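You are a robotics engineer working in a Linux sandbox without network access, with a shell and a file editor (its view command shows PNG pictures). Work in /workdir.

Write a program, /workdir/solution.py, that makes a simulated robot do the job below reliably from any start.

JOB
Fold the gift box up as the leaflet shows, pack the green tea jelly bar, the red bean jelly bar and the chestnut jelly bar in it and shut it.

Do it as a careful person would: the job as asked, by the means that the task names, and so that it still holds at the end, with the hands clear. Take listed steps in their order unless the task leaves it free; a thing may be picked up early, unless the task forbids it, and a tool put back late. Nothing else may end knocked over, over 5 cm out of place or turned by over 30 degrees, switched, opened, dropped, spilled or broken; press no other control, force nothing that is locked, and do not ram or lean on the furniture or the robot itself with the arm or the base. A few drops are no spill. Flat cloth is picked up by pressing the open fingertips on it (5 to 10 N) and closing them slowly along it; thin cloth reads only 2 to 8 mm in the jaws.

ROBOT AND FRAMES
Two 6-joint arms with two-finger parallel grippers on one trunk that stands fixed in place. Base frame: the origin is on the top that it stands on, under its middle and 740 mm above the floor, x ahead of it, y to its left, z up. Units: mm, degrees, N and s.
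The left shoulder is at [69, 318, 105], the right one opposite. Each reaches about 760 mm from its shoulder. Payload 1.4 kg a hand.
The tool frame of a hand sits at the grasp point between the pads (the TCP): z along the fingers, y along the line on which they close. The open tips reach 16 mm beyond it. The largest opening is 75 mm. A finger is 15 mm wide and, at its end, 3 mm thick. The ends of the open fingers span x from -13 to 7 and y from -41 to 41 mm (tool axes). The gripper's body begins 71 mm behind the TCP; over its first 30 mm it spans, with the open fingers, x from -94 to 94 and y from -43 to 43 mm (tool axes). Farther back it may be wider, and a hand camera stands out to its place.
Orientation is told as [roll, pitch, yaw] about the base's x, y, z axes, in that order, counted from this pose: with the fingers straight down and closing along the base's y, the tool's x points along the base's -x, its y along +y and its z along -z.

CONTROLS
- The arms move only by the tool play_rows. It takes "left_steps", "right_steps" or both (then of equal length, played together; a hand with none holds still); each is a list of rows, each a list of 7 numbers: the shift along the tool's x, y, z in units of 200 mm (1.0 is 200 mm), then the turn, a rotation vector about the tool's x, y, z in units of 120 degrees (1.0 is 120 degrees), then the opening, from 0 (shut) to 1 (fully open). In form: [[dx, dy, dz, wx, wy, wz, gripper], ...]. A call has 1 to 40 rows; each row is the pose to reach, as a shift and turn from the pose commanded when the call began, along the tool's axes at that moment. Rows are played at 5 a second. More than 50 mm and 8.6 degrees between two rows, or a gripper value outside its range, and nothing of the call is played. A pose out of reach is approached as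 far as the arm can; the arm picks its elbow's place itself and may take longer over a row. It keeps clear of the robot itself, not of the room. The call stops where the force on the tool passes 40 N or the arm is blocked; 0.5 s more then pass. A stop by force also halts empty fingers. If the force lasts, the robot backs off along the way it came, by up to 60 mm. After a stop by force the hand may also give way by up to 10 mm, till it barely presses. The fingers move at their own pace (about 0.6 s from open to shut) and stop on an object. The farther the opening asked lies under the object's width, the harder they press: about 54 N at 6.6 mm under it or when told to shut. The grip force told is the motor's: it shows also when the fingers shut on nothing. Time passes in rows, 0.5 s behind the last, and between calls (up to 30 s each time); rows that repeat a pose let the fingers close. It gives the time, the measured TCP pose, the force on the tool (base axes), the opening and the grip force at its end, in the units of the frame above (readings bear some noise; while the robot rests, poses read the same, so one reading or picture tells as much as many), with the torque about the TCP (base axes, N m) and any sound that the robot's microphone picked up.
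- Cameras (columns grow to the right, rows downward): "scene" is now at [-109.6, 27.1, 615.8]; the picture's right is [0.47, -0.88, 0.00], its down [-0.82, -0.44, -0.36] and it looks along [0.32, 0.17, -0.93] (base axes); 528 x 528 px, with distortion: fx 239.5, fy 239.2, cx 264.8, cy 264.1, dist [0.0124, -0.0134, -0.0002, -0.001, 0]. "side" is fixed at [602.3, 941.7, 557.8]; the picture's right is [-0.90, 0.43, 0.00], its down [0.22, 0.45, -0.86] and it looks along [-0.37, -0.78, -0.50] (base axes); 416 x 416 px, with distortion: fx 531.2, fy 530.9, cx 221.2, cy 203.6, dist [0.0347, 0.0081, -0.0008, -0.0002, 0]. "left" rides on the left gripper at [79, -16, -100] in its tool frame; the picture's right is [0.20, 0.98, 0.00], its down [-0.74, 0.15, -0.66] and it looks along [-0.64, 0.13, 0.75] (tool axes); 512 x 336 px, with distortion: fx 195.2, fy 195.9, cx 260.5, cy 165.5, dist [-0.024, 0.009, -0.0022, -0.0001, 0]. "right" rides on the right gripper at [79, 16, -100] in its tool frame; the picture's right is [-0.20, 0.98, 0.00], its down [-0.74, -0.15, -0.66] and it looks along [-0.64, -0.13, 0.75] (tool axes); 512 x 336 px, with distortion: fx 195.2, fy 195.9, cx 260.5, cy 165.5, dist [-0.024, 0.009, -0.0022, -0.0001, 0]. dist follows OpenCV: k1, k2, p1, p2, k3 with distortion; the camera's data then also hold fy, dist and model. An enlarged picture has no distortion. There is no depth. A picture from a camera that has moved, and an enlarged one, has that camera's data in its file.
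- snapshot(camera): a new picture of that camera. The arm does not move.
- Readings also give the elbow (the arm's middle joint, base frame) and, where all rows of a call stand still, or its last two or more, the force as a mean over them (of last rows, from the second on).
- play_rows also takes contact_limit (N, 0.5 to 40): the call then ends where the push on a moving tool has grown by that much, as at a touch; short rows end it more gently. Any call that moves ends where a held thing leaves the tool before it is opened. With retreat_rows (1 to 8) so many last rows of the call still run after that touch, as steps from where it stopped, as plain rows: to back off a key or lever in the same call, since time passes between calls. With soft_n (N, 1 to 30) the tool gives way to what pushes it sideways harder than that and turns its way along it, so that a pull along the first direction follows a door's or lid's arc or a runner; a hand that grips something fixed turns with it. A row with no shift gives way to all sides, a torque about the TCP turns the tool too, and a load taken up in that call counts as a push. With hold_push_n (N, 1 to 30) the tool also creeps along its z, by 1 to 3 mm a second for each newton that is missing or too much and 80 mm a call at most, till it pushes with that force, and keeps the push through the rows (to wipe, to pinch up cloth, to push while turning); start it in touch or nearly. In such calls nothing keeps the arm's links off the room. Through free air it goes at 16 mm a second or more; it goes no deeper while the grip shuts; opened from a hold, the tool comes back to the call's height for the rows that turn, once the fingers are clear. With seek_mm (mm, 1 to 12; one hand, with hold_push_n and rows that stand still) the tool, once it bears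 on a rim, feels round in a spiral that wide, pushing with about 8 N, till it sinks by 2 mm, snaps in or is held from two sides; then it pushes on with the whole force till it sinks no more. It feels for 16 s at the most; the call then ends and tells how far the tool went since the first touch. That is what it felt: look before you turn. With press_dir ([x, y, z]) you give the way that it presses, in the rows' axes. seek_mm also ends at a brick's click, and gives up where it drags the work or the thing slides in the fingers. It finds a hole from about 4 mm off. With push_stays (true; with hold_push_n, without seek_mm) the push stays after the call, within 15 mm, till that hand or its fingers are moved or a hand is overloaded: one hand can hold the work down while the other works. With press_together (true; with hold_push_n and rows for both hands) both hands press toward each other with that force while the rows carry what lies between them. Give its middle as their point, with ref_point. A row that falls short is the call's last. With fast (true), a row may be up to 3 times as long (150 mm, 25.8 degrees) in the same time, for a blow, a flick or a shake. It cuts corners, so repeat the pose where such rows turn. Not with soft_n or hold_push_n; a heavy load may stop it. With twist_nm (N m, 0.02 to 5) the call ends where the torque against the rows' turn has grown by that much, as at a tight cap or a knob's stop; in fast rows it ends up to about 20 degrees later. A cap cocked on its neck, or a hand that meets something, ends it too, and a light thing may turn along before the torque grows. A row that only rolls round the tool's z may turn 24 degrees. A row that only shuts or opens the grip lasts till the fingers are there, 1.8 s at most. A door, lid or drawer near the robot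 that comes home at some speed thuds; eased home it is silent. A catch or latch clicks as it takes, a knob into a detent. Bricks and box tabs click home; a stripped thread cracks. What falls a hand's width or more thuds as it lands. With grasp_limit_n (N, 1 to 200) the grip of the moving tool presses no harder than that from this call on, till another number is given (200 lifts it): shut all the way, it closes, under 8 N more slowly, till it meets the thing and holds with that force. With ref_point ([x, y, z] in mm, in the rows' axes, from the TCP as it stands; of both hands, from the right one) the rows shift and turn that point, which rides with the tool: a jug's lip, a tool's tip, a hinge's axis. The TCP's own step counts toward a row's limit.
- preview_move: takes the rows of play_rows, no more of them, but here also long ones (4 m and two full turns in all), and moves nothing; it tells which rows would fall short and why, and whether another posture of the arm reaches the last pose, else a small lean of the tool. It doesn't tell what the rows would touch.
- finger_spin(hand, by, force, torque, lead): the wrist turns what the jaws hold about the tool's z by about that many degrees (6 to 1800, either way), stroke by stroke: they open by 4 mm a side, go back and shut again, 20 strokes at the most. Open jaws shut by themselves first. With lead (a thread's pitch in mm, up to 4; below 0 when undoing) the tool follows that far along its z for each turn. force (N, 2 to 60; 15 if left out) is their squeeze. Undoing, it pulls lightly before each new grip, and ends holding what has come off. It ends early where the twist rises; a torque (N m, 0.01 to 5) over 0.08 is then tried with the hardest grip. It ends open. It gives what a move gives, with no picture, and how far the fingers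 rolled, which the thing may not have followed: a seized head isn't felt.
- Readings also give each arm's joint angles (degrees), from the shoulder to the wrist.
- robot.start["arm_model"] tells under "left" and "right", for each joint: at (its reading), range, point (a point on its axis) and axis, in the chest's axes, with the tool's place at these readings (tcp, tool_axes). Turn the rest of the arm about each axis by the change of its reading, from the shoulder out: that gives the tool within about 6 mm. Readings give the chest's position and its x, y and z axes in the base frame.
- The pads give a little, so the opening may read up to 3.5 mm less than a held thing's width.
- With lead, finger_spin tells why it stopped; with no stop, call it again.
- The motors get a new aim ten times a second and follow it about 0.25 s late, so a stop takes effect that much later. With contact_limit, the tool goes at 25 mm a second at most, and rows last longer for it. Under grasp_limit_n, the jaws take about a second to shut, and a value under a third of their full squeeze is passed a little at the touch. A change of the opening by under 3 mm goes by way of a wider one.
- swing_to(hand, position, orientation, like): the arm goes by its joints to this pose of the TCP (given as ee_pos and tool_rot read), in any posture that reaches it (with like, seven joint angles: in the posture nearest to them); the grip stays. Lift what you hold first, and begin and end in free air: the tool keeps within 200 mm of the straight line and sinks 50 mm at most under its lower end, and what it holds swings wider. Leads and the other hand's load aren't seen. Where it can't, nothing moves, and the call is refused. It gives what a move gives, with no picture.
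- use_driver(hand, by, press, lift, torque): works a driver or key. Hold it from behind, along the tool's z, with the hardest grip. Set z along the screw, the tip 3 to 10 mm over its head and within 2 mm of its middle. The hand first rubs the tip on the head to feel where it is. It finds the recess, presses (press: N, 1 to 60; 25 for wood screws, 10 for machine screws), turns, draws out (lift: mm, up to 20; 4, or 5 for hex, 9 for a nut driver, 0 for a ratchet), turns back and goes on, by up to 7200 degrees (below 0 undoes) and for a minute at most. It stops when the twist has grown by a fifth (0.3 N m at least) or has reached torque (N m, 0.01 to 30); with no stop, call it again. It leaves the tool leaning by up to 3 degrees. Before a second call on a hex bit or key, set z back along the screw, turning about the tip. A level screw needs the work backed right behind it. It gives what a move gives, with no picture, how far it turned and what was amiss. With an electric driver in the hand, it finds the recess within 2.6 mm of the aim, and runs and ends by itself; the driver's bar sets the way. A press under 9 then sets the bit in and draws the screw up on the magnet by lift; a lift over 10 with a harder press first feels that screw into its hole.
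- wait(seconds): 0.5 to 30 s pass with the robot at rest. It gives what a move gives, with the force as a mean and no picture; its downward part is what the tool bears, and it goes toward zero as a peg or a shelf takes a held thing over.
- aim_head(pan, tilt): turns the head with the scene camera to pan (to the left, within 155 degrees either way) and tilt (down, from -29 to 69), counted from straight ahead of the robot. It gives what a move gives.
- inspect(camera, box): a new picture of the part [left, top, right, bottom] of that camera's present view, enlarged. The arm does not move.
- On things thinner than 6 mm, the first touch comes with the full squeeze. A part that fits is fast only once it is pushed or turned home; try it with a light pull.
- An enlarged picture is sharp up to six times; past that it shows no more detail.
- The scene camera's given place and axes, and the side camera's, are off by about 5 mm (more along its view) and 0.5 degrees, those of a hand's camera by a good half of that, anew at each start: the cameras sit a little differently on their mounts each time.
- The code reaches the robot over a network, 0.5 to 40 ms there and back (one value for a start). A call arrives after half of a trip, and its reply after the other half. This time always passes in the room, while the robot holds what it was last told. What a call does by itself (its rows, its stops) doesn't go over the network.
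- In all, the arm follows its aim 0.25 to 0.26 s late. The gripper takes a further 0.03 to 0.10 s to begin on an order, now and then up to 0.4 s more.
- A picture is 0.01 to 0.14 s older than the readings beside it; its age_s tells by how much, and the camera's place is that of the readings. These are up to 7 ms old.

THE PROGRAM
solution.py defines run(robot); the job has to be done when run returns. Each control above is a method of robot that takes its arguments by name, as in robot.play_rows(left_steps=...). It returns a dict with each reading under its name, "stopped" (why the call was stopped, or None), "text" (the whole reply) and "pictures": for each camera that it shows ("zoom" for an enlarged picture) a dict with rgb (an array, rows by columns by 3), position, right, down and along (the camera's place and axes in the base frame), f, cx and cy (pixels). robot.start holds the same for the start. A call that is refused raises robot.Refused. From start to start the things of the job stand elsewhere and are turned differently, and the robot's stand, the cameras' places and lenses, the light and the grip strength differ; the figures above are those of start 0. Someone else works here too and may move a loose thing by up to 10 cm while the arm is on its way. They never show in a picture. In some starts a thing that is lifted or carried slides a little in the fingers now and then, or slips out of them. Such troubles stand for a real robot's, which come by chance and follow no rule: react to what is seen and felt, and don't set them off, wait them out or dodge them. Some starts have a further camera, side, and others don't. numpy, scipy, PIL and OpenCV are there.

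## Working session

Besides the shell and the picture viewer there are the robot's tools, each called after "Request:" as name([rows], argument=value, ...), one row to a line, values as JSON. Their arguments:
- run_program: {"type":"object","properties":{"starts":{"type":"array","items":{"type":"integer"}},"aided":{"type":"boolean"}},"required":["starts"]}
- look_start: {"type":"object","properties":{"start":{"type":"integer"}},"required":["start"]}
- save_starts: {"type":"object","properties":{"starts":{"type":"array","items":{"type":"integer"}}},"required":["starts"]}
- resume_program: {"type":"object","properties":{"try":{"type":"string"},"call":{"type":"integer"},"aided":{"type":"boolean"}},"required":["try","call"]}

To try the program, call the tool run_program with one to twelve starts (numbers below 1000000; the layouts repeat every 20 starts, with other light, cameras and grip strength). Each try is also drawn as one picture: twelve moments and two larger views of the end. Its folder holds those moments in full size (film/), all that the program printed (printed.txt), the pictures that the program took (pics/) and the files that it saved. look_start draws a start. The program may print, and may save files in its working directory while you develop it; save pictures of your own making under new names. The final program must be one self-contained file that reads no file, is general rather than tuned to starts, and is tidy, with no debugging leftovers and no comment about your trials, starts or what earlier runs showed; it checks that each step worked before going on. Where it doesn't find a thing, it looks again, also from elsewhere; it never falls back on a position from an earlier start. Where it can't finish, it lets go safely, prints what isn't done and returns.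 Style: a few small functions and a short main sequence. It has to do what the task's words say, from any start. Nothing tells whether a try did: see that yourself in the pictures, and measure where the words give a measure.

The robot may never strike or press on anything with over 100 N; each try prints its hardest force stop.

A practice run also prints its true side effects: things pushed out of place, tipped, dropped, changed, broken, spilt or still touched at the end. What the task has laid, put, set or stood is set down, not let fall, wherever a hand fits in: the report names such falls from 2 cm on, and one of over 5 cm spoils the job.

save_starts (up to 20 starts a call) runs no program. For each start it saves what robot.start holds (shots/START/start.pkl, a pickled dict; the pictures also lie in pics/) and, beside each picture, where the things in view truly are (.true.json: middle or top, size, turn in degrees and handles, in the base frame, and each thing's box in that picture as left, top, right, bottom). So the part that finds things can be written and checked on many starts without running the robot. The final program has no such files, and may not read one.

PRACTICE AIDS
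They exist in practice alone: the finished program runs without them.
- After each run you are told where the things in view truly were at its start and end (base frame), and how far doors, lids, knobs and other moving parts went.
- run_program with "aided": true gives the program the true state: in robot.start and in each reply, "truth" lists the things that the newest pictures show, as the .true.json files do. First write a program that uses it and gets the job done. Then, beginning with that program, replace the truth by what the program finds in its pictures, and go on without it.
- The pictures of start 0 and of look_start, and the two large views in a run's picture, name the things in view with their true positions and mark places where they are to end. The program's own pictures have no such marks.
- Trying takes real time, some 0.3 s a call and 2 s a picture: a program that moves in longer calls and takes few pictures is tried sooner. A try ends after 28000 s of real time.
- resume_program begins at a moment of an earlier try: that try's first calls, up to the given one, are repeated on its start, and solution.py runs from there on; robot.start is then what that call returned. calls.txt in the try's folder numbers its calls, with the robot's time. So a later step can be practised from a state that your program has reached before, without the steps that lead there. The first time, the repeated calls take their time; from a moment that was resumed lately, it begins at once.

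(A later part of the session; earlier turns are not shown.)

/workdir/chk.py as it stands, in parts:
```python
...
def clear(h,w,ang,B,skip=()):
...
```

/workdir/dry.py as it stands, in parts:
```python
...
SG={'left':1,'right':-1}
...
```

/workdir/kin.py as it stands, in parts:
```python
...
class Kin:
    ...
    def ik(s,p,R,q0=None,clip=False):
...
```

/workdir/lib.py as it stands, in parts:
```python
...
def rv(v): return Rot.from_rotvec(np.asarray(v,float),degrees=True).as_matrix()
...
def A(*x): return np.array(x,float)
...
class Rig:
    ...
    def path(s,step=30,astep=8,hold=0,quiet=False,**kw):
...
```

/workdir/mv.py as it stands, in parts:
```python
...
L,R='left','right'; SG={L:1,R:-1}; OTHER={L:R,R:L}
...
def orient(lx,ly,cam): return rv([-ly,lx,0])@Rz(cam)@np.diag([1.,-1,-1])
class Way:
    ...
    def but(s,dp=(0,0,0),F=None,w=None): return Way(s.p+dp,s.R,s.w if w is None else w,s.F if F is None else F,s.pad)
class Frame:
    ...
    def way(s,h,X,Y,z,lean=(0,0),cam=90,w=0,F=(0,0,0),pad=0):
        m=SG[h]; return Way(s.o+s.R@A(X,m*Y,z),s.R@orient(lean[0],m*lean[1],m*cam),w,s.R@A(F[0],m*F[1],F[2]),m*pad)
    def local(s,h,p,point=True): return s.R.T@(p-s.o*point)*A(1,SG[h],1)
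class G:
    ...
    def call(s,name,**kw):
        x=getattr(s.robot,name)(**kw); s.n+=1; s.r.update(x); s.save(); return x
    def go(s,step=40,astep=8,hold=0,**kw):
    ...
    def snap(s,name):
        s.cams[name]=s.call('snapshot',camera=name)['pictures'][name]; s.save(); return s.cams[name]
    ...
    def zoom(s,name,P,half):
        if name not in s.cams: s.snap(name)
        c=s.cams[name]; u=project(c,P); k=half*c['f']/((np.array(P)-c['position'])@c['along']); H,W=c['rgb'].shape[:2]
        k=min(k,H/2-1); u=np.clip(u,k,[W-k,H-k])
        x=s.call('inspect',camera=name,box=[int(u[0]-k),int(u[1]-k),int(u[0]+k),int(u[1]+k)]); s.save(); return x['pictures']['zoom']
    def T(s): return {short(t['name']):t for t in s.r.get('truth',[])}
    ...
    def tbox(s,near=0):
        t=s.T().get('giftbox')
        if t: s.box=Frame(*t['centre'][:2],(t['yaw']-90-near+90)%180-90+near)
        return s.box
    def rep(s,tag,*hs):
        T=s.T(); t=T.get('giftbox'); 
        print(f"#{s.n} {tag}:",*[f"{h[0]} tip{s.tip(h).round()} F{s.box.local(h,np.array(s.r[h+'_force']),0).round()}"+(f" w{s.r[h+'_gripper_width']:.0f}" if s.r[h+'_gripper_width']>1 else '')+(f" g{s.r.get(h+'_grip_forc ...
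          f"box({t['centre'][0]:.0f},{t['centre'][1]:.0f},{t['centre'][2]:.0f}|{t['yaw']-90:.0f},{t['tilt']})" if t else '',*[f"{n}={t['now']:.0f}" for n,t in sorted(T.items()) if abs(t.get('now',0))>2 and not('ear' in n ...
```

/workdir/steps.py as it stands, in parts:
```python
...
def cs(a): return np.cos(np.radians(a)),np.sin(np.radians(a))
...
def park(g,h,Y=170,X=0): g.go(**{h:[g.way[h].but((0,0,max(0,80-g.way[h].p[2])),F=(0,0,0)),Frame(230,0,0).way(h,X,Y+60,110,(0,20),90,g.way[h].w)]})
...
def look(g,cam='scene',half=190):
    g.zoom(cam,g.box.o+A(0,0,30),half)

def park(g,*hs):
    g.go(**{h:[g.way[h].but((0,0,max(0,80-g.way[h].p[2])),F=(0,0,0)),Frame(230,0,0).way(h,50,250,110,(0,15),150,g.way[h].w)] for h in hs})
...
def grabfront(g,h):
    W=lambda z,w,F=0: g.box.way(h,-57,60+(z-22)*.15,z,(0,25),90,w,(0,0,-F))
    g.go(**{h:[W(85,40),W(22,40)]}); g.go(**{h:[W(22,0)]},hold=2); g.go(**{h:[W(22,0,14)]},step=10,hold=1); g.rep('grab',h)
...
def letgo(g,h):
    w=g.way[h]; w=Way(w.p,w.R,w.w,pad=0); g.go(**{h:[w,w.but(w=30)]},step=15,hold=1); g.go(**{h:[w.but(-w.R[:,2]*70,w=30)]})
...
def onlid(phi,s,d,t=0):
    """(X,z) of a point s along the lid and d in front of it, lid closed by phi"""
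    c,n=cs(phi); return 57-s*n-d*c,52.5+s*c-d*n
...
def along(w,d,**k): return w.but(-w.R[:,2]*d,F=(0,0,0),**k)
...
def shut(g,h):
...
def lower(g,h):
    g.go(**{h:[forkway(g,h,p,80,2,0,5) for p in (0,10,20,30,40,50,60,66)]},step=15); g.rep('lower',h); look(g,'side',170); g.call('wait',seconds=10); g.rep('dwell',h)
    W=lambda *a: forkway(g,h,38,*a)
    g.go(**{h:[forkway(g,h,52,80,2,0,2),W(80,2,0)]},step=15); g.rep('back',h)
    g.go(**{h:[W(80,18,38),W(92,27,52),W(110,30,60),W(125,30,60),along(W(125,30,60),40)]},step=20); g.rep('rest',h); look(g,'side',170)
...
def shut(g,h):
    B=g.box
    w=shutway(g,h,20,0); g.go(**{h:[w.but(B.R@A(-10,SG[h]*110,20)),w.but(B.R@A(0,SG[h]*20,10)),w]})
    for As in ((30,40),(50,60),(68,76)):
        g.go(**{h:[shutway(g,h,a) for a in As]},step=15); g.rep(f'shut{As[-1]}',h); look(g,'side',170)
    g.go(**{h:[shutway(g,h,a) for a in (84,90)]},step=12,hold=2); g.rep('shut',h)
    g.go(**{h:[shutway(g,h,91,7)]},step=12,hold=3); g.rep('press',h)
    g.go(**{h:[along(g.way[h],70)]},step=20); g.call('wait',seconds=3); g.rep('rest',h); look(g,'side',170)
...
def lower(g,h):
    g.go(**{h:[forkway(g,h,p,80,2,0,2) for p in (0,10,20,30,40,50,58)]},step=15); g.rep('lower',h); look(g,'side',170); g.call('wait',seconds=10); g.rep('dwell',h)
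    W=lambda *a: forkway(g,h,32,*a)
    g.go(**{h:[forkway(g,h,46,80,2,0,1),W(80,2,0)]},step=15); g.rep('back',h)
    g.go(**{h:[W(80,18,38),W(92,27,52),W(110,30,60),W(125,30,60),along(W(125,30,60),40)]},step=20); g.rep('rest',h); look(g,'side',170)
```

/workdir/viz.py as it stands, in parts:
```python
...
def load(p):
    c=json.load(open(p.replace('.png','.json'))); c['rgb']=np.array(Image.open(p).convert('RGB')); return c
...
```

```bash
cd /workdir
cat >> steps.py <<'E'
def lidpose(g,h,phi,s,d,Y,lam,ly,w=0,pad=0,F=(0,0,0)):
    X,z=onlid(phi,s,d); w_=g.box.way(h,X,Y,z,w=w,pad=pad,F=F); w_.R=g.box.R@rv([0,-lam,0])@orient(0,ly*SG[h],90*SG[h]); return w_
def tuckway(g,h,phi,th,w=0,Y=58,r=32):
    c,n=cs(th); return lidpose(g,h,phi,108.5+r*c,r*n,Y,phi+th,75,w)
def forkway(g,h,phi,s,d,w,F=0):
    c,n=cs(phi); return lidpose(g,h,phi,s,d,max(35,35+(s-110)*.8),phi,62,w,-1,(F*n,0,-F*c))
def tuck(g,h):
    w=tuckway(g,h,-2,0,56); g.go(**{h:[along(w,110).but((0,0,-40)),along(w,50),w]}); g.go(**{h:[w.but(w=0)]},hold=2); g.rep('grip',h); look(g,'side',170)
    g.go(**{h:[tuckway(g,h,*a) for a in ((-2,30),(-3,60),(-4,90),(-5,120),(-5,140),(-5,156))]},step=15,hold=5); g.rep('bent',h); look(g,'side',170)
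    g.go(**{h:[tuckway(g,h,*a) for a in ((-3,130),(0,105),(0,85))]},step=20); g.rep('back',h)
    w=g.way[h].but(w=34); g.go(**{h:[w]},hold=1); g.go(**{h:[along(w,50)]}); g.rep('rest',h)
def fork(g,h,phi=0):
    W=lambda *a: forkway(g,h,phi,*a)
    g.go(**{h:[along(W(140,30,60),30),W(135,30,60)]}); g.go(**{h:[W(108,30,58),W(92,26,50)]},step=14); g.rep('fork',h); look(g,'side',170)
    g.go(**{h:[W(80,18,38),W(78,2,0)]},step=12,hold=2); g.rep('pinch',h); g.call('wait',seconds=12)
    g.go(**{h:[W(80,18,38),W(92,27,52),W(110,30,60),W(125,30,60),along(W(125,30,60),40)]},step=20); g.rep('rest',h); look(g,'side',170)
def wingway(g,h,a,s=36,d=27):
    c,n=cs(a); I=lambda *v: np.interp(a,[-20,20,55,85,120,150,180],v); t=I(8,7,6,5,4,2,1)
    X,z=onlid(I(0,10,7,2,-4,-2,0),s,d*n-t*c); N=I(0,2.5,3,3,3,2,0)
    return g.box.way(h,X,88+d*c+t*n,z,(I(8,5,0,-3,-3,-2,0),I(55,55,62,70,70,70,70)),I(180,170,130,92,90,90,90),I(0,0,0,44,44,28,0),(-N*c,-N*n,0),-1)
def wing(g,h):
    B=g.box; w=wingway(g,h,-20); out=w.but(B.R@A(0,SG[h]*60,20))
    g.go(**{h:[out,w]})
    for As in ((0,20,40,55,70,85),(100,120,135,150)):
        g.go(**{h:[wingway(g,h,a) for a in As]},step=14); g.rep(f'wing{As[-1]}',h)
    g.go(**{h:[wingway(g,h,a) for a in (165,180)]},step=10,hold=5); g.rep('pinch',h)
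    w=wingway(g,h,85).but(F=(0,0,0))
    g.go(**{h:[wingway(g,h,a).but(F=(0,0,0)) for a in (150,120)]+[w,along(w,70)]},step=20); g.rep('rest',h)
E
cat > solution.py <<'E'
import sys; sys.path.insert(0,'/workdir')
from steps import *
def run(robot):
    g=G(robot,at=('049',163)); g.snap('scene'); B=g.tbox()
    tuck(g,R); fork(g,R); wing(g,R); letgo(g,L); park(g,L); g.tbox(); grabfront(g,R); g.tbox(); wing(g,L)
E
python3 dry.py 270 -38 180
```

```text
sim s 71 calls 27WARN ['tuck:237', 'run:5'] 15 rows {'rJ4': (-42, 11)}
WARN ['tuck:238', 'run:5'] 15 rows {'relbow': (-24, 15), 'rJ3': (-4, 14), 'rJ4': (-43, 15)}
WARN ['tuck:238', 'run:5'] 12 rows {'rJ4': (-144, 12), 'relbow': (-21, 1)}
WARN ['tuck:239', 'run:5'] 10 rows {'rJ4': (-139, 1), 'relbow': (-29, 7), 'rJ3': (-7, 8)}
WARN ['tuck:240', 'run:5'] 2 rows {'relbow': (-17, 1)}
WARN ['tuck:240', 'run:5'] 2 rows {'rJ3': (1, 1), 'relbow': (-19, 1)}
WARN ['fork:243', 'run:5'] 13 rows {'relbow': (-5, 1)}
```

```bash
cd /workdir && cat > t9.py <<'E'
from steps import *
from dry import margins
st=pickle.load(open('/workdir/shots/0/start.pkl','rb')); K={h:Kin(st,h) for h in (L,R)}
class g: pass
for box in ((270,-38,0),(250,-38,0),(250,-80,0),(250,-40,-20),(230,-80,-15)):
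  g.box=Frame(*box)
  for ly in (65,75,88):
    q=A(-30,20,110,50,60,0); out=[]
    for phi,th in ((-2,0),(-2,30),(-3,60),(-4,90),(-5,120),(-5,140),(-5,156)):
        c,n=cs(th); w=lidpose(g,L,phi,108.5+32*c,32*n,58,phi+th,ly); q,e=K[L].ik(w.p-w.R@w.t,w.R,q)
        out.append(f"{q[2]:.0f},{q[3]:.0f},{q[4]:.0f},{q[5]:.0f}")
    print(box,ly,*out,sep=' | ')
E
python3 t9.py
```

```text
(270, -38, 0) | 65 | 109,33,35,-40 | 130,10,49,-51 | 151,-16,63,-66 | 169,-58,71,-87 | 170,-121,66,-108 | 160,-142,57,-121 | 150,-148,49,-129
(270, -38, 0) | 75 | 121,12,26,-30 | 137,-5,37,-47 | 154,-27,47,-66 | 167,-61,51,-87 | 169,-109,48,-109 | 162,-128,43,-122 | 154,-135,37,-132
(270, -38, 0) | 88 | 137,-36,20,-3 | 146,-39,24,-32 | 156,-49,27,-59 | 162,-66,29,-86 | 164,-87,28,-113 | 161,-97,26,-132 | 157,-100,24,-147
(250, -38, 0) | 65 | 113,31,36,-38 | 133,10,52,-49 | 153,-14,67,-65 | 171,-55,75,-87 | 174,-125,70,-109 | 164,-147,61,-122 | 153,-152,52,-130
(250, -38, 0) | 75 | 125,10,28,-28 | 140,-5,40,-45 | 156,-24,50,-65 | 170,-59,55,-87 | 173,-111,51,-109 | 166,-132,45,-123 | 158,-139,39,-134
(250, -38, 0) | 88 | 141,-36,21,-3 | 150,-38,26,-32 | 159,-47,30,-59 | 166,-65,31,-86 | 168,-88,30,-114 | 165,-99,28,-132 | 161,-103,25,-147
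(250, -80, 0) | 65 | 111,24,41,-31 | 130,5,59,-45 | 149,-20,75,-63 | 165,-61,83,-87 | 166,-115,78,-111 | 158,-136,68,-125 | 149,-142,59,-134
(250, -80, 0) | 75 | 123,2,34,-21 | 138,-11,47,-41 | 152,-30,59,-63 | 164,-63,64,-87 | 166,-104,60,-111 | 161,-122,54,-126 | 154,-129,47,-138
(250, -80, 0) | 88 | 138,-39,29,-2 | 146,-41,34,-31 | 155,-50,39,-58 | 161,-67,41,-86 | 162,-86,39,-114 | 160,-95,37,-133 | 156,-98,34,-148
(250, -40, -20) | 65 | 83,67,26,-72 | 116,28,31,-73 | 142,-10,35,-79 | 162,-60,38,-89 | 161,-121,36,-99 | 148,-143,33,-104 | 134,-152,31,-106
(250, -40, -20) | 75 | 91,58,16,-71 | 119,21,19,-73 | 141,-16,21,-80 | 157,-62,22,-89 | 156,-112,22,-98 | 146,-134,20,-103 | 135,-145,19,-106
(250, -40, -20) | 88 | 113,7,3,-37 | 128,-13,4,-53 | 141,-37,5,-70 | 149,-64,5,-88 | 149,-91,5,-105 | 144,-106,5,-117 | 138,-114,4,-126
(230, -80, -15) | 65 | 96,42,31,-49 | 122,13,42,-57 | 145,-18,53,-70 | 162,-61,58,-87 | 163,-115,54,-105 | 152,-135,48,-116 | 141,-142,42,-123
(230, -80, -15) | 75 | 108,21,22,-39 | 128,-2,30,-52 | 147,-28,37,-69 | 160,-64,40,-87 | 160,-104,38,-106 | 153,-122,34,-118 | 144,-130,30,-127
(230, -80, -15) | 88 | 127,-34,15,-6 | 137,-39,17,-34 | 147,-50,20,-60 | 153,-66,21,-86 | 154,-84,20,-113 | 150,-92,19,-131 | 146,-95,17,-145
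```

```bash
cd /workdir && cat > t9.py <<'E'
from steps import *
import chk,grip,boxm
K=chk.K
class g: pass
base=dict(front=90,back=90,**{k+s:90 for k in('fear','bear','outer','top','inner') for s in 'LR'})
for box in ((270,-38,0),(260,0,0),(260,38,0)):
  g.box=Frame(*box)
  for ly in (45,60,75,85):
    q=A(-30,20,110,50,60,0); out=[]
    for phi,th in ((0,0),(-15,50),(-30,90),(-42,120),(-52,140),(-55,152)):
        c,n=cs(th); w=lidpose(g,L,phi,108.5+32*c,32*n,58,phi+th,ly); q,e=K[L].ik(w.p-w.R@w.t,w.R,q)
        d,nm=chk.clear(L,w,dict(base,lid=phi,tuck=th),g.box,('tuck',))
        out.append(f"{q[2]:.0f},{q[3]:.0f},{q[4]:.0f},{q[5]:.0f} {d:.0f}{nm}")
    print(box,ly,*out,sep=' | ')
E
python3 t9.py
```

```text
(270, -38, 0) | 45 | 89,58,54,-46 34lid | 120,22,77,-54 33lid | 143,-13,90,-68 33lid | 157,-52,94,-81 25lid | 160,-81,93,-89 15lid | 159,-103,92,-95 -1topR
(270, -38, 0) | 60 | 105,39,40,-43 30lid | 130,8,57,-56 30lid | 148,-23,65,-70 29lid | 159,-57,67,-82 21lid | 160,-82,66,-89 13lid | 160,-100,66,-94 -1topR
(270, -38, 0) | 75 | 122,10,27,-31 26lid | 138,-11,37,-52 26lid | 150,-37,41,-69 25lid | 156,-63,42,-82 18lid | 156,-81,41,-89 6wingR | 155,-94,41,-95 -1wingR
(270, -38, 0) | 85 | 135,-23,21,-13 23lid | 143,-33,26,-44 23lid | 149,-51,27,-65 23lid | 152,-68,27,-80 11wingR | 151,-80,26,-88 -1wingR | 150,-87,26,-96 -1wingR
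(260, 0, 0) | 45 | 94,62,52,-52 34lid | 125,26,73,-57 33lid | 148,-9,85,-70 33lid | 164,-49,89,-82 25lid | 168,-84,88,-89 15lid | 167,-110,87,-95 -1topR
(260, 0, 0) | 60 | 108,47,37,-51 30lid | 133,14,51,-60 30lid | 153,-18,59,-72 29lid | 165,-55,61,-83 21lid | 167,-84,60,-89 13lid | 166,-106,59,-94 -1topR
(260, 0, 0) | 75 | 123,22,22,-41 26lid | 141,-4,30,-58 26lid | 154,-32,34,-72 25lid | 161,-62,35,-83 18lid | 161,-83,34,-89 6wingR | 161,-98,33,-94 -1wingR
(260, 0, 0) | 85 | 137,-14,15,-19 23lid | 147,-27,19,-47 23lid | 154,-47,20,-67 23lid | 157,-68,20,-81 11wingR | 156,-82,19,-88 -1wingR | 155,-91,19,-95 -1wingR
(260, 38, 0) | 45 | 95,68,49,-60 34lid | 127,30,66,-63 33lid | 151,-4,77,-73 33lid | 168,-45,80,-83 25lid | 173,-85,79,-89 15lid | 172,-117,78,-94 -1topR
(260, 38, 0) | 60 | 107,58,33,-63 30lid | 134,22,43,-67 30lid | 154,-12,49,-76 29lid | 168,-51,51,-84 21lid | 171,-85,50,-89 13lid | 170,-111,49,-93 -1topR
(260, 38, 0) | 75 | 119,43,17,-60 26lid | 139,9,22,-68 26lid | 155,-24,25,-77 25lid | 163,-59,25,-85 18lid | 164,-84,25,-89 6wingR | 163,-102,25,-93 -1wingR
(260, 38, 0) | 85 | 132,13,8,-41 23lid | 145,-12,10,-59 23lid | 154,-38,11,-73 23lid | 158,-65,11,-83 11wingR | 157,-82,11,-89 -1wingR | 156,-94,11,-94 -1wingR
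```

```bash
cd /workdir && cat >> steps.py <<'E'
def tuckway(g,h,phi,th,w=0,Y=56,r=32):
    c,n=cs(th); return lidpose(g,h,phi,108.5+r*c,r*n,Y,phi+th,62,w)
def tuck(g,h):
    w=tuckway(g,h,-2,0,56); g.go(**{h:[along(w,100).but((0,0,-60)),along(w,50),w]}); g.go(**{h:[w.but(w=0)]},hold=2); g.rep('grip',h)
    g.go(**{h:[tuckway(g,h,*a) for a in ((-8,30),(-18,60),(-30,90),(-42,120),(-52,141))]},step=15,hold=15); g.rep('bent',h); look(g,'side',170)
    g.go(**{h:[tuckway(g,h,*a) for a in ((-35,115),(-15,90),(5,78),(20,72))]},step=20); g.rep('fwd',h)
    g.go(**{h:[tuckway(g,h,2,76)]},step=20); g.rep('back',h)
    w=g.way[h].but(w=34); g.go(**{h:[w]},hold=1); g.go(**{h:[along(w,50)]}); g.rep('rest',h)
def fork(g,h,phi=2):
    W=lambda *a: forkway(g,h,phi,*a)
    g.go(**{h:[along(W(140,30,60),30),W(135,28,60)]}); g.go(**{h:[W(108,30,58),W(92,27,50)]},step=14); g.rep('fork',h); look(g,'side',170)
    g.go(**{h:[W(80,18,38),W(78,2,0)]},step=12,hold=2); g.rep('pinch',h); g.call('wait',seconds=12)
    g.go(**{h:[W(80,18,38),W(92,27,52),W(110,30,60),W(125,30,60),along(W(125,30,60),40)]},step=20); g.rep('rest',h); look(g,'side',170)
E
cat > solution.py <<'E'
import sys; sys.path.insert(0,'/workdir')
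from steps import *
def run(robot):
    g=G(robot,at=('049',158)); g.snap('scene'); B=g.tbox()
    park(g,R); grabfront(g,R); g.tbox(); tuck(g,L); fork(g,L); wing(g,L); letgo(g,R); park(g,R,L); g.tbox(); grabfront(g,L); g.tbox(); wing(g,R)
E
python3 dry.py 270 -38 180
```

```text
sim s 80 calls 31WARN ['tuck:263', 'run:5'] 8 rows {'lelbow': (-21, 8), 'lJ3': (-1, 8)}
WARN ['tuck:264', 'run:5'] 2 rows {'lelbow': (-10, 1)}
WARN ['tuck:265', 'run:5'] 2 rows {'lelbow': (2, 2)}
WARN ['tuck:265', 'run:5'] 2 rows {'lelbow': (-8, 2)}
```

```bash
cd /workdir && cat >> steps.py <<'E'
def tuck(g,h):
    w=tuckway(g,h,-2,0,56); g.go(**{h:[along(w,100).but((0,0,-60)),along(w,50),w]}); g.go(**{h:[w.but(w=0)]},hold=2); g.rep('grip',h)
    g.go(**{h:[tuckway(g,h,*a) for a in ((-8,30),(-18,60),(-30,90),(-42,120),(-52,141))]},step=15,hold=15); g.rep('bent',h); look(g,'side',170)
    g.go(**{h:[tuckway(g,h,*a) for a in ((-38,115),(-24,92),(-12,76))]},step=20); g.rep('back',h)
    w=g.way[h].but(w=34); g.go(**{h:[w]},hold=1); g.go(**{h:[along(w,50)]}); g.rep('rest',h)
def fork(g,h,phi=-13):
    W=lambda *a: forkway(g,h,phi,*a)
    g.go(**{h:[along(W(140,30,60),30),W(135,28,60)]}); g.go(**{h:[W(108,32,58),W(92,28,50)]},step=14); g.rep('fork',h); look(g,'side',170)
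    g.go(**{h:[W(80,18,38),W(78,2,0)]},step=12,hold=2); g.rep('pinch',h)
    g.go(**{h:[forkway(g,h,p,78,2,0) for p in (0,10,22)]},step=15); g.call('wait',seconds=10); g.rep('fwd',h)
    W=lambda *a: forkway(g,h,0,*a)
    g.go(**{h:[W(78,2,0),W(80,18,38),W(92,27,52),W(110,30,60),W(125,30,60),along(W(125,30,60),40)]},step=20); g.rep('rest',h); look(g,'side',170)
E
python3 dry.py 270 -38 180
```

```text
sim s 79 calls 31
```

Request:
resume_program(try="049_start0", call=158, aided=true)

```text
start 0: the program ran to its end; ended at 396 s after 37 calls; force stops 0; side effects: gift front is still touched; picture: runs/052_start0/film.png
truly, at the start (base frame, mm): gift box middle [205.0, 98.0, 1.0], turned 85.0 degrees; green tea jelly bar middle [217.0, 413.0, 13.0], turned 3.0 degrees; gift box inside top [201.0, 98.0, 2.0], turned 85.0 degrees; red bean jelly bar middle [217.0, 485.0, 13.0], turned -4.0 degrees; chestnut jelly bar middle [217.0, 557.0, 13.0], turned 2.0 degrees; sweets tray middle [217.0, 485.0, 6.0], turned 0.0 degrees; gift box left front ear middle [275.0, -26.0, 1.0], turned to -0.0 degrees (shut 90.0, open 0.0); gift box left inner wall middle [190.0, -80.0, 1.0], turned to 0.0 degrees (shut 90.0, open 0.0); gift box left wall top middle [192.0, -52.0, 1.0], turned to 0.0 degrees (shut 90.0, open 0.0); gift box left outer wall middle [195.0, -24.0, 1.0], turned to -0.0 degrees (shut 90.0, open 0.0); gift box right inner wall middle [221.0, 275.0, 1.0], turned to 0.0 degrees (shut 90.0, open 0.0); gift box right wall top middle [218.0, 248.0, 1.0], turned to 0.0 degrees (shut 90.0, open 0.0); gift box left back ear middle [115.0, -13.0, 1.0], turned to 0.0 degrees (shut 90.0, open 0.0); gift box front wall middle [287.0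, 91.0, 1.0], turned to 0.0 degrees (shut 90.0, open 0.0); gift box right outer wall middle [216.0, 219.0, 1.0], turned to 0.0 degrees (shut 90.0, open 0.0); gift box right back ear middle [135.0, 222.0, 1.0], turned to 0.0 degrees (shut 90.0, open 0.0)
truly, at the end (base frame, mm): gift box middle [277.0, -35.0, 1.0], turned -88.0 degrees; green tea jelly bar middle [217.0, 413.0, 13.0], turned 3.0 degrees; gift box inside top [281.0, -35.0, 2.0], turned -88.0 degrees; red bean jelly bar middle [217.0, 485.0, 13.0], turned -4.0 degrees; chestnut jelly bar middle [217.0, 557.0, 13.0], turned 2.0 degrees; gift box left wall top middle [273.0, 59.0, 53.0], turned to 89.2 degrees (shut 90.0, open 0.0); gift box left inner wall middle [273.0, 56.0, 28.0], turned to 90.0 degrees (shut 90.0, open 0.0); gift box left outer wall middle [273.0, 61.0, 27.0], turned to 89.5 degrees (shut 90.0, open 0.0); gift box front wall middle [221.0, -37.0, 27.0], turned to 89.4 degrees (shut 90.0, open 0.0); gift box right lid wing middle [355.0, -138.0, 107.0], turned to 3.0 degrees (shut 90.0, open 0.0); gift box right wall top middle [281.0, -129.0, 53.0], turned to 88.6 degrees (shut 90.0, open 0.0); gift box right back ear middle [312.0, -127.0, 25.0], turned to 89.5 degrees (shut 90.0, open 0.0); gift box right outer wall middle [281.0, -131.0, 27.0], turned to 89.5 degrees (shut 90.0, open 0.0); gift box right inner wall middle [281.0, -126.0, 28.0], turned to 90.6 degrees (shut 90.0, open 0.0); gift box back wall middle [333.0, -33.0, 27.0], turned to 90.6 degrees (shut 90.0, open 0.0); gift box right front ear middle [249.0, -130.0, 26.0], turned to 89.5 degrees (shut 90.0, open 0.0)
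truly, parts that move: gift box left front ear turns from 90 (shut) to 0 (open) degrees: -0 at the start, -0 to 89.5 on the way, 89.5 at the end; gift box left inner wall turns from 90 (shut) to 0 (open) degrees: 0 at the start, 0 to 90 on the way, 90 at the end; gift box left wall top turns from 90 (shut) to 0 (open) degrees: 0 at the start, 0 to 89.3 on the way, 89.2 at the end; gift box left outer wall turns from 90 (shut) to 0 (open) degrees: -0 at the start, -0 to 89.6 on the way, 89.5 at the end; gift box right inner wall turns from 90 (shut) to 0 (open) degrees: 0 at the start, 0 to 97.8 on the way, 90.6 at the end; gift box right wall top turns from 90 (shut) to 0 (open) degrees: 0 at the start, 0 to 88.6 on the way, 88.6 at the end; gift box left back ear turns from 90 (shut) to 0 (open) degrees: 0 at the start, 0 to 89.5 on the way, 89.5 at the end; gift box front wall turns from 90 (shut) to 0 (open) degrees: 0 at the start, 0 to 89.4 on the way, 89.4 at the end
71,-36,1|-178,0) Linner=91 Louter=90 Lwalltop=89 back=88 front=89
#166 bent: l tip[106.  56. 126.] F[-1.  3.  0.] g54 box(275,-39,1|-180,0) Linner=91 Louter=89 Lwalltop=89 Rwalltop=89 front=89 lid=-43 tuckflap=137
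#169 back: l tip[ 48.  57. 177.] F[ 1. -2.  0.] g54 box(274,-39,1|-180,0) Linner=91 Louter=89 Lwalltop=89 Rwalltop=89 back=84 front=89 lid=-5 tuckflap=76
#171 rest: l tip[ 30. 101. 192.] F[-1. -1. -0.] w34 box(274,-39,1|-180,0) Linner=91 Louter=89 Lwalltop=89 Rwalltop=89 back=84 front=89 tuckflap=76
#173 fork: l tip[ 59.  35. 165.] F[1. 1. 2.] w50 box(274,-39,1|-180,0) Linner=91 Louter=89 Lwalltop=89 Rwalltop=89 back=84 front=89 lid=-16 tuckflap=76
#175 pinch: l tip[102.  32. 171.] F[4. 2. 6.] w8 g7 box(274,-39,1|-180,0) Linner=91 Louter=90 Lwalltop=89 back=92 front=89 lid=-34 tuckflap=50
#177 fwd: l tip[ 51.  32. 174.] F[2. 3. 6.] w8 g8 box(274,-39,1|-180,0) Linner=91 Louter=90 Lwalltop=89 Rwalltop=89 back=92 front=89 lid=-14 tuckflap=62
#178 rest: l tip[ 26.  83. 200.] F[ 1. -0.  0.] w60 box(274,-39,1|-180,0) Linner=91 Louter=90 Lwalltop=89 back=92 front=89 lid=-15 tuckflap=69
#181 wing85: l tip[25. 94. 95.] F[-2.  2. -0.] w44 box(274,-42,1|-180,0) Linner=91 Louter=90 Lwalltop=89 Rinner=90 Rlidwing=3 Router=90 Rwalltop=89 front=89
#182 wing150: l tip[51. 68. 98.] F[-3.  2.  0.] w28 box(274,-42,1|-180,0) Linner=91 Louter=90 Lwalltop=89 Rinner=90 Rwalltop=89 front=89 lid=-31
#183 pinch: l tip[57. 64. 96.] F[-1.  1.  0.] g39 box(274,-42,1|-180,0) Linner=91 Louter=90 Lwalltop=89 Rinner=90 Rlidwing=7 Router=90 Rwalltop=89 front=89 lid=-22
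#184 rest: l tip[ 26. 162. 116.] F[-2. -2. -1.] w44 box(274,-42,1|-180,0) Linner=91 Louter=90 Lwalltop=89 Rlidwing=3 Router=90 Rwalltop=89 back=91 front=89
#190 grab: l tip[-58.  63.  28.] F[-0.  1. 14.] w2 g54 box(275,-41,1|-180,0) Louter=90 Lwalltop=89 Rinner=90 Rlidwing=3 Router=90 Rwalltop=89 back=91 front=89
#192 wing85: r tip[23. 90. 90.] F[ 1.  1. -1.] w44 box(277,-35,1|-178,0) Linner=91 Louter=90 Lwalltop=89 Rinner=90 Router=90 Rwalltop=89 front=89
#193 wing150: r tip[49. 65. 92.] F[-1.  0. -0.] w28 box(277,-35,1|-178,0) Linner=91 Lwalltop=89 Rinner=90 Router=90 Rwalltop=89 front=89 lid=-30
#194 pinch: r tip[57. 61. 88.] F[-1.  0.  0.] g39 box(277,-35,1|-178,0) Linner=91 Llidwing=4 Louter=90 Lwalltop=89 Rinner=90 Router=90 Rwalltop=89 front=89 lid=-22
#195 rest: r tip[ 25. 158. 111.] F[-1. -1.  0.] w44 box(277,-35,1|-178,0) Linner=91 Llidwing=3 Louter=90 Lwalltop=89 Rinner=90 Router=90 Rwalltop=89 front=89
```

```bash
cd /workdir && python3 viz.py last 3 500 "-3:"; grep -n "^#16[0-9]\|^#17[0-3]" runs/052_start0/printed.txt | cut -c1-200; tail -40 runs/052_start0/calls.txt | head -22 | cut -c1-150
```

```text
runs/052_start0 3
1:#163 grab: r tip[-57.  60.  23.] F[ 0. -0. 13.] w1 g54 box(271,-37,1|-178,0) Linner=91 Louter=90 Lwalltop=89 Rinner=90 back=88 front=89
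2:#165 grip: l tip[ 61.  59. 201.] F[ 1. -1.  1.] g54 box(271,-36,1|-178,0) Linner=91 Louter=90 Lwalltop=89 back=88 front=89
3:#166 bent: l tip[106.  56. 126.] F[-1.  3.  0.] g54 box(275,-39,1|-180,0) Linner=91 Louter=89 Lwalltop=89 Rwalltop=89 front=89 lid=-43 tuckflap=137
4:#169 back: l tip[ 48.  57. 177.] F[ 1. -2.  0.] g54 box(274,-39,1|-180,0) Linner=91 Louter=89 Lwalltop=89 Rwalltop=89 back=84 front=89 lid=-5 tuckflap=76
5:#171 rest: l tip[ 30. 101. 192.] F[-1. -1. -0.] w34 box(274,-39,1|-180,0) Linner=91 Louter=89 Lwalltop=89 Rwalltop=89 back=84 front=89 tuckflap=76
6:#173 fork: l tip[ 59.  35. 165.] F[1. 1. 2.] w50 box(274,-39,1|-180,0) Linner=91 Louter=89 Lwalltop=89 Rwalltop=89 back=84 front=89 lid=-16 tuckflap=76
156 302.5 s snapshot
157 305.0 s play_rows
158 307.1 s play_rows
159 307.1 s snapshot
160 309.9 s play_rows
161 312.6 s play_rows
162 314.0 s play_rows
163 315.3 s play_rows
164 318.6 s play_rows
165 320.3 s play_rows
166 326.9 s play_rows
167 326.9 s snapshot
168 326.9 s inspect
169 328.6 s play_rows
170 329.8 s play_rows
171 330.7 s play_rows
172 334.1 s play_rows
173 335.6 s play_rows
174 335.6 s inspect
175 343.5 s play_rows
176 345.2 s play_rows
177 355.8 s wait
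```

View /workdir/tmp/a.png

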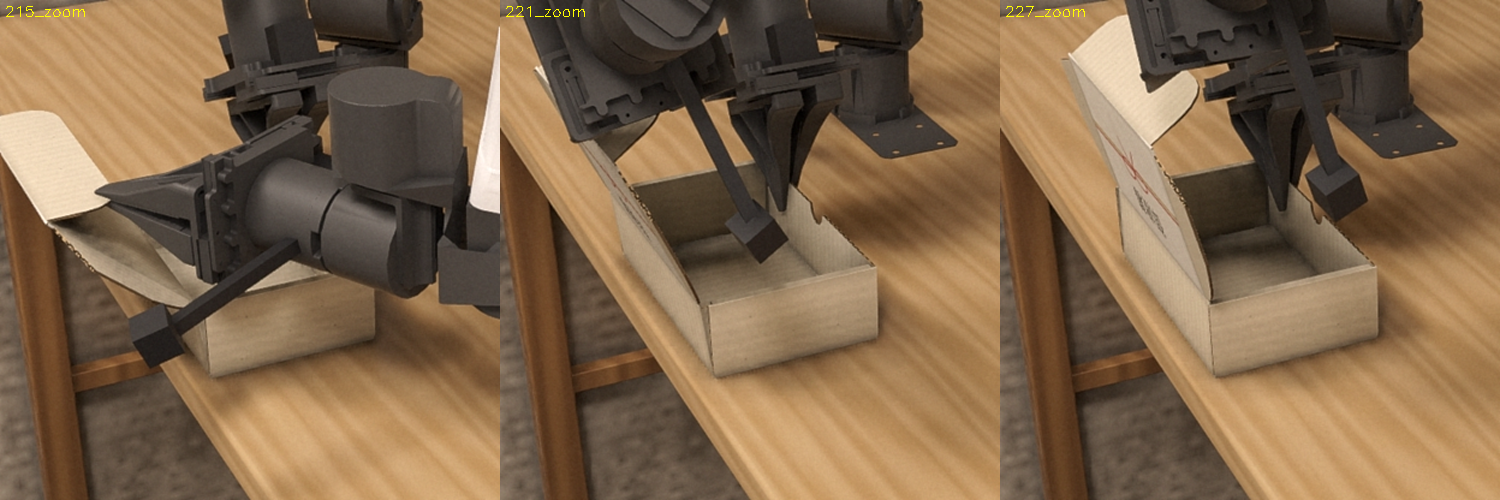

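```bash
cd /workdir && cat >> steps.py <<'E'
def lidang(g):
    g.zoom('scene',g.box.o+g.box.R@A(80,0,110),70); t=g.T()['lid']; c=g.box.local(L,np.array(t['centre'])); g.rep('lid'); print(c)
    return np.degrees(np.arctan2(57-c[0],c[2]-52.5))
def shutway(g,h,phi,N=1.8,s=88):
    I=lambda *v: np.interp(phi,[0,30,60,90],v); X,z=onlid(phi,s,-3); c,n=cs(phi); T=.4*N*(phi<70)
    return g.box.way(h,X,15,z,(I(14,8,0,-5),I(55,40,25,15)),180,0,(-N*c+T*n,0,-N*n-T*c))
E
cat > solution.py <<'E'
import sys; sys.path.insert(0,'/workdir')
from steps import *
def run(robot):
    g=G(robot,at=('052',171)); g.snap('scene'); B=g.tbox(); p=lidang(g); print(p)
    fork(g,L,p+2); print(lidang(g)); wing(g,L); letgo(g,R); park(g,R,L); g.tbox(); grabfront(g,L); g.tbox(); print(lidang(g)); wing(g,R)
E
echo
```

```text
(no output)
```

Request:
resume_program(try="052_start0", call=171, aided=true)

```text
start 0: the program crashed; ended at 331 s after 2 calls; force stops 0; side effects: gift front is still touched; picture: runs/053_start0/film.png
truly, at the start (base frame, mm): gift box middle [205.0, 98.0, 1.0], turned 85.0 degrees; green tea jelly bar middle [217.0, 413.0, 13.0], turned 3.0 degrees; gift box inside top [201.0, 98.0, 2.0], turned 85.0 degrees; red bean jelly bar middle [217.0, 485.0, 13.0], turned -4.0 degrees; chestnut jelly bar middle [217.0, 557.0, 13.0], turned 2.0 degrees; sweets tray middle [217.0, 485.0, 6.0], turned 0.0 degrees; gift box left front ear middle [275.0, -26.0, 1.0], turned to -0.0 degrees (shut 90.0, open 0.0); gift box left inner wall middle [190.0, -80.0, 1.0], turned to 0.0 degrees (shut 90.0, open 0.0); gift box left wall top middle [192.0, -52.0, 1.0], turned to 0.0 degrees (shut 90.0, open 0.0); gift box left outer wall middle [195.0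, -24.0, 1.0], turned to -0.0 degrees (shut 90.0, open 0.0); gift box right inner wall middle [221.0, 275.0, 1.0], turned to 0.0 degrees (shut 90.0, open 0.0); gift box right wall top middle [218.0, 248.0, 1.0], turned to 0.0 degrees (shut 90.0, open 0.0); gift box left back ear middle [115.0, -13.0, 1.0], turned to 0.0 degrees (shut 90.0, open 0.0); gift box front wall middle [287.0, 91.0, 1.0], turned to 0.0 degrees (shut 90.0, open 0.0); gift box right outer wall middle [216.0, 219.0, 1.0], turned to 0.0 degrees (shut 90.0, open 0.0); gift box right back ear middle [135.0, 222.0, 1.0], turned to 0.0 degrees (shut 90.0, open 0.0)
truly, at the end (base frame, mm): gift box middle [274.0, -39.0, 1.0], turned -90.0 degrees; green tea jelly bar middle [217.0, 413.0, 13.0], turned 3.0 degrees; gift box inside top [278.0, -39.0, 2.0], turned -90.0 degrees; red bean jelly bar middle [217.0, 485.0, 13.0], turned -4.0 degrees; chestnut jelly bar middle [217.0, 557.0, 13.0], turned 2.0 degrees; gift box right front ear middle [243.0, -133.0, 26.0], turned to 89.5 degrees (shut 90.0, open 0.0); gift box right inner wall middle [275.0, -130.0, 28.0], turned to 90.6 degrees (shut 90.0, open 0.0); gift box right wall top middle [275.0, -132.0, 53.0], turned to 88.6 degrees (shut 90.0, open 0.0); gift box right outer wall middle [275.0, -135.0, 27.0], turned to 89.4 degrees (shut 90.0, open 0.0); gift box front wall middle [218.0, -39.0, 27.0], turned to 89.0 degrees (shut 90.0, open 0.0); gift box right back ear middle [309.0, -132.0, 28.0], turned to 89.4 degrees (shut 90.0, open 0.0); gift box left lid wing middle [357.0, 69.0, 106.0], turned to -0.9 degrees (shut 90.0, open 0.0); gift box back wall middle [333.0, -38.0, 27.0], turned to 84.1 degrees (shut 90.0, open 0.0); gift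 box tuck flap middle [358.0, -38.0, 168.0], turned to 75.7 degrees (shut 90.0, open 0.0); gift box left wall top middle [274.0, 55.0, 53.0], turned to 89.3 degrees (shut 90.0, open 0.0); gift box right lid wing middle [358.0, -145.0, 106.0], turned to 0.1 degrees (shut 90.0, open 0.0)
truly, parts that move: gift box left front ear turns from 90 (shut) to 0 (open) degrees: -0 at the start, -0 to 89.5 on the way, 89.5 at the end; gift box left inner wall turns from 90 (shut) to 0 (open) degrees: 0 at the start, 0 to 89.9 on the way, 89.9 at the end; gift box left wall top turns from 90 (shut) to 0 (open) degrees: 0 at the start, 0 to 89.3 on the way, 89.3 at the end; gift box left outer wall turns from 90 (shut) to 0 (open) degrees: -0 at the start, -0 to 89.5 on the way, 89.5 at the end; gift box right inner wall turns from 90 (shut) to 0 (open) degrees: 0 at the start, 0 to 97.8 on the way, 90.6 at the end; gift box right wall top turns from 90 (shut) to 0 (open) degrees: 0 at the start, 0 to 88.6 on the way, 88.6 at the end; gift box left back ear turns from 90 (shut) to 0 (open) degrees: 0 at the start, 0 to 89.4 on the way, 89.4 at the end; gift box front wall turns from 90 (shut) to 0 (open) degrees: 0 at the start, 0 to 89 on the way, 89 at the end
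Traceback (most recent call last):
  File "solution.py", line 4, in run
    g=G(robot,at=('052',171)); g.snap('scene'); B=g.tbox(); p=lidang(g); print(p)
                                                              ~~~~~~^^^
  File "/workdir/steps.py", line 284, in lidang
    g.zoom('scene',g.box.o+g.box.R@A(80,0,110),70); t=g.T()['lid']; c=g.box.local(L,np.array(t['centre'])); g.rep('lid'); print(c)
                                                      ~~~~~^^^^^^^
KeyError: 'lid'
```

```bash
cd /workdir && cat >> steps.py <<'E'
def lidang(g):
    g.zoom('scene',g.box.o+g.box.R@A(80,0,110),70); T=g.T(); t=T.get('lid') or next(T[n] for n in ('Llidwing','Rlidwing') if n in T and T[n]['now']<20); c=g.box.local(L,np.array(t['centre'])); g.rep('lid')
    return np.degrees(np.arctan2(57-c[0],c[2]-52.5))
E
sed -i 's/p=lidang(g); print(p)/p=-25/; s/print(lidang(g)); //g' solution.py; cat solution.py; python3 dry.py 274 -39 180
```

```text
import sys; sys.path.insert(0,'/workdir')
from steps import *
def run(robot):
    g=G(robot,at=('052',171)); g.snap('scene'); B=g.tbox(); p=-25
    fork(g,L,p+2); wing(g,L); letgo(g,R); park(g,R,L); g.tbox(); grabfront(g,L); g.tbox(); wing(g,R)
sim s 58 calls 21
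```

Request:
resume_program(try="052_start0", call=171, aided=true)

```text
start 0: the program ran to its end; ended at 392 s after 26 calls; force stops 0; side effects: gift front is still touched; picture: runs/054_start0/film.png
truly, at the start (base frame, mm): gift box middle [205.0, 98.0, 1.0], turned 85.0 degrees; green tea jelly bar middle [217.0, 413.0, 13.0], turned 3.0 degrees; gift box inside top [201.0, 98.0, 2.0], turned 85.0 degrees; red bean jelly bar middle [217.0, 485.0, 13.0], turned -4.0 degrees; chestnut jelly bar middle [217.0, 557.0, 13.0], turned 2.0 degrees; sweets tray middle [217.0, 485.0, 6.0], turned 0.0 degrees; gift box left front ear middle [275.0, -26.0, 1.0], turned to -0.0 degrees (shut 90.0, open 0.0); gift box left inner wall middle [190.0, -80.0, 1.0], turned to 0.0 degrees (shut 90.0, open 0.0); gift box left wall top middle [192.0, -52.0, 1.0], turned to 0.0 degrees (shut 90.0, open 0.0); gift box left outer wall middle [195.0, -24.0, 1.0], turned to -0.0 degrees (shut 90.0, open 0.0); gift box right inner wall middle [221.0, 275.0, 1.0], turned to 0.0 degrees (shut 90.0, open 0.0); gift box right wall top middle [218.0, 248.0, 1.0], turned to 0.0 degrees (shut 90.0, open 0.0); gift box left back ear middle [115.0, -13.0, 1.0], turned to 0.0 degrees (shut 90.0, open 0.0); gift box front wall middle [287.0, 91.0, 1.0], turned to 0.0 degrees (shut 90.0, open 0.0); gift box right outer wall middle [216.0, 219.0, 1.0], turned to 0.0 degrees (shut 90.0, open 0.0); gift box right back ear middle [135.0, 222.0, 1.0], turned to 0.0 degrees (shut 90.0, open 0.0)
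truly, at the end (base frame, mm): gift box middle [278.0, -39.0, 2.0], turned -92.0 degrees; green tea jelly bar middle [217.0, 413.0, 13.0], turned 3.0 degrees; gift box inside top [282.0, -39.0, 3.0], turned -92.0 degrees; red bean jelly bar middle [217.0, 485.0, 13.0], turned -4.0 degrees; chestnut jelly bar middle [217.0, 557.0, 13.0], turned 2.0 degrees; gift box left wall top middle [280.0, 55.0, 54.0], turned to 89.3 degrees (shut 90.0, open 0.0); gift box left inner wall middle [280.0, 52.0, 28.0], turned to 89.9 degrees (shut 90.0, open 0.0); gift box left outer wall middle [280.0, 57.0, 28.0], turned to 89.5 degrees (shut 90.0, open 0.0); gift box right lid wing middle [307.0, -144.0, 108.0], turned to 28.4 degrees (shut 90.0, open 0.0); gift box front wall middle [221.0, -37.0, 27.0], turned to 89.9 degrees (shut 90.0, open 0.0); gift box left back ear middle [311.0, 54.0, 26.0], turned to 89.5 degrees (shut 90.0, open 0.0); gift box left lid wing middle [303.0, 47.0, 106.0], turned to 93.4 degrees (shut 90.0, open 0.0); gift box right wall top middle [274.0, -133.0, 54.0], turned to 88.7 degrees (shut 90.0, open 0.0); gift box right back ear middle [306.0, -134.0, 26.0], turned to 89.5 degrees (shut 90.0, open 0.0); gift box right outer wall middle [275.0, -135.0, 28.0], turned to 89.5 degrees (shut 90.0, open 0.0); gift box right inner wall middle [275.0, -130.0, 28.0], turned to 90.5 degrees (shut 90.0, open 0.0)
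truly, parts that move: gift box left front ear turns from 90 (shut) to 0 (open) degrees: -0 at the start, -0 to -0 on the way, -0 at the end; gift box left inner wall turns from 90 (shut) to 0 (open) degrees: 0 at the start, 0 to 90 on the way, 89.9 at the end; gift box left wall top turns from 90 (shut) to 0 (open) degrees: 0 at the start, 0 to 89.3 on the way, 89.3 at the end; gift box left outer wall turns from 90 (shut) to 0 (open) degrees: -0 at the start, -0 to 89.5 on the way, 89.5 at the end; gift box right inner wall turns from 90 (shut) to 0 (open) degrees: 0 at the start, 0 to 90.6 on the way, 90.5 at the end; gift box right wall top turns from 90 (shut) to 0 (open) degrees: 0 at the start, 0 to 88.7 on the way, 88.7 at the end; gift box left back ear turns from 90 (shut) to 0 (open) degrees: 0 at the start, 0 to 89.5 on the way, 89.5 at the end; gift box front wall turns from 90 (shut) to 0 (open) degrees: 0 at the start, 0 to 89.9 on the way, 89.9 at the end
#174 fork: l tip[ 67.  36. 160.] F[1. 0. 1.] w50 box(274,-39,1|-180,0) Linner=91 Louter=89 Lwalltop=89 Rwalltop=89 back=84 front=89 lid=-15 tuckflap=111
#177 pinch: l tip[ 87.  35. 139.] F[0. 0. 0.] w4 g54 box(274,-39,1|-180,0) Linner=91 Louter=89 Lwalltop=89 Rwalltop=89 back=84 front=89 lid=-12 tuckflap=172
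#179 fwd: l tip[ 21.  35. 134.] F[0. 1. 3.] w4 g54 box(274,-39,1|-180,0) Linner=91 Louter=89 Lwalltop=89 Rwalltop=89 front=89 lid=30 tuckflap=172
#180 rest: l tip[ 25.  83. 200.] F[-2.  0. -1.] w60 box(274,-39,1|-180,0) Linner=91 Louter=89 Lwalltop=89 back=84 front=89 lid=6 tuckflap=104
#183 wing85: l tip[31. 96. 98.] F[0. 3. 1.] w44 box(274,-38,2|-179,1) Linner=91 Louter=90 Lwalltop=89 Rinner=90 Rlidwing=55 Router=90 Rwalltop=89 front=90
#184 wing150: l tip[47. 69. 97.] F[-2.  2.  1.] w28 box(275,-39,1|-180,0) Linner=91 Louter=90 Lwalltop=89 Rinner=90 Rlidwing=148 Rwalltop=89 front=89
#185 pinch: l tip[54. 65. 96.] F[-1.  3.  0.] w4 g45 box(275,-39,1|-180,0) Linner=91 Louter=89 Lwalltop=89 Rinner=90 Rlidwing=172 Rwalltop=89 front=89 lid=6
#186 rest: l tip[ 26. 162. 117.] F[-1. -1. -0.] w44 box(275,-39,1|-180,0) Linner=91 Louter=90 Lwalltop=89 Rlidwing=94 Router=90 Rwalltop=89 back=86 front=89
#192 grab: l tip[-57.  64.  26.] F[-0.  1. 13.] w2 g54 box(281,-38,1|-180,0) Louter=90 Lwalltop=89 Rinner=90 Rlidwing=93 Router=90 Rwalltop=89 back=86 front=89 lid=5
#194 wing85: r tip[33. 95. 93.] F[-1.  5.  3.] w44 box(282,-37,1|-179,0) Linner=91 Llidwing=56 Louter=90 Lwalltop=89 Rinner=90 Rlidwing=93 Router=90 Rwalltop=89 front=89
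#195 wing150: r tip[54. 66. 94.] F[-0. -1.  1.] w28 box(283,-35,1|-178,0) Linner=90 Llidwing=28 Lwalltop=89 Rinner=90 Rlidwing=94 Router=90 Rwalltop=89 front=89 lid=15
#196 pinch: r tip[57. 61. 88.] F[ 0. -1.  0.] g42 box(283,-35,1|-178,0) Linner=90 Llidwing=28 Louter=90 Lwalltop=89 Rinner=90 Router=90 Rwalltop=89 front=89 lid=10
#197 rest: r tip[ 26. 159. 112.] F[-2. -2. -1.] w44 box(278,-39,2|-182,1) Linner=90 Llidwing=28 Louter=90 Lwalltop=89 Rinner=90 Rlidwing=93 Router=90 Rwalltop=89 front=90
```

```bash
cd /workdir
cat >> steps.py <<'E'
def forkway(g,h,phi,s,d,w,F=0):
    c,n=cs(phi); return lidpose(g,h,phi,s,d,15+(s-80)*.6,phi,52,w,-1,(F*n,0,-F*c))
def fork(g,h,phi):
    W=lambda *a: forkway(g,h,phi,*a)
    g.go(**{h:[along(W(135,30,60),30).but(g.box.R@A(0,SG[h]*60,-20)),W(132,28,60)]}); g.go(**{h:[W(108,32,58),W(92,28,50)]},step=14); g.rep('fork',h)
    g.go(**{h:[W(80,18,38),W(80,2,0)]},step=12,hold=2); g.rep('pinch',h)
E
cat > solution.py <<'E'
import sys; sys.path.insert(0,'/workdir')
from steps import *
def run(robot):
    g=G(robot,at=('054',192)); g.snap('scene'); B=g.tbox()
    g.box=Frame(B.o[0]-7,B.o[1],B.yaw); wing(g,R); park(g,R); letgo(g,L); park(g,L); g.tbox(); grabfront(g,R); g.tbox()
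    fork(g,L,4); letgo(g,R); park(g,R); lower(g,L); g.tbox(); shut(g,L)
E
python3 dry.py 281 -38 180
```

```text
sim s 70 calls 29
```

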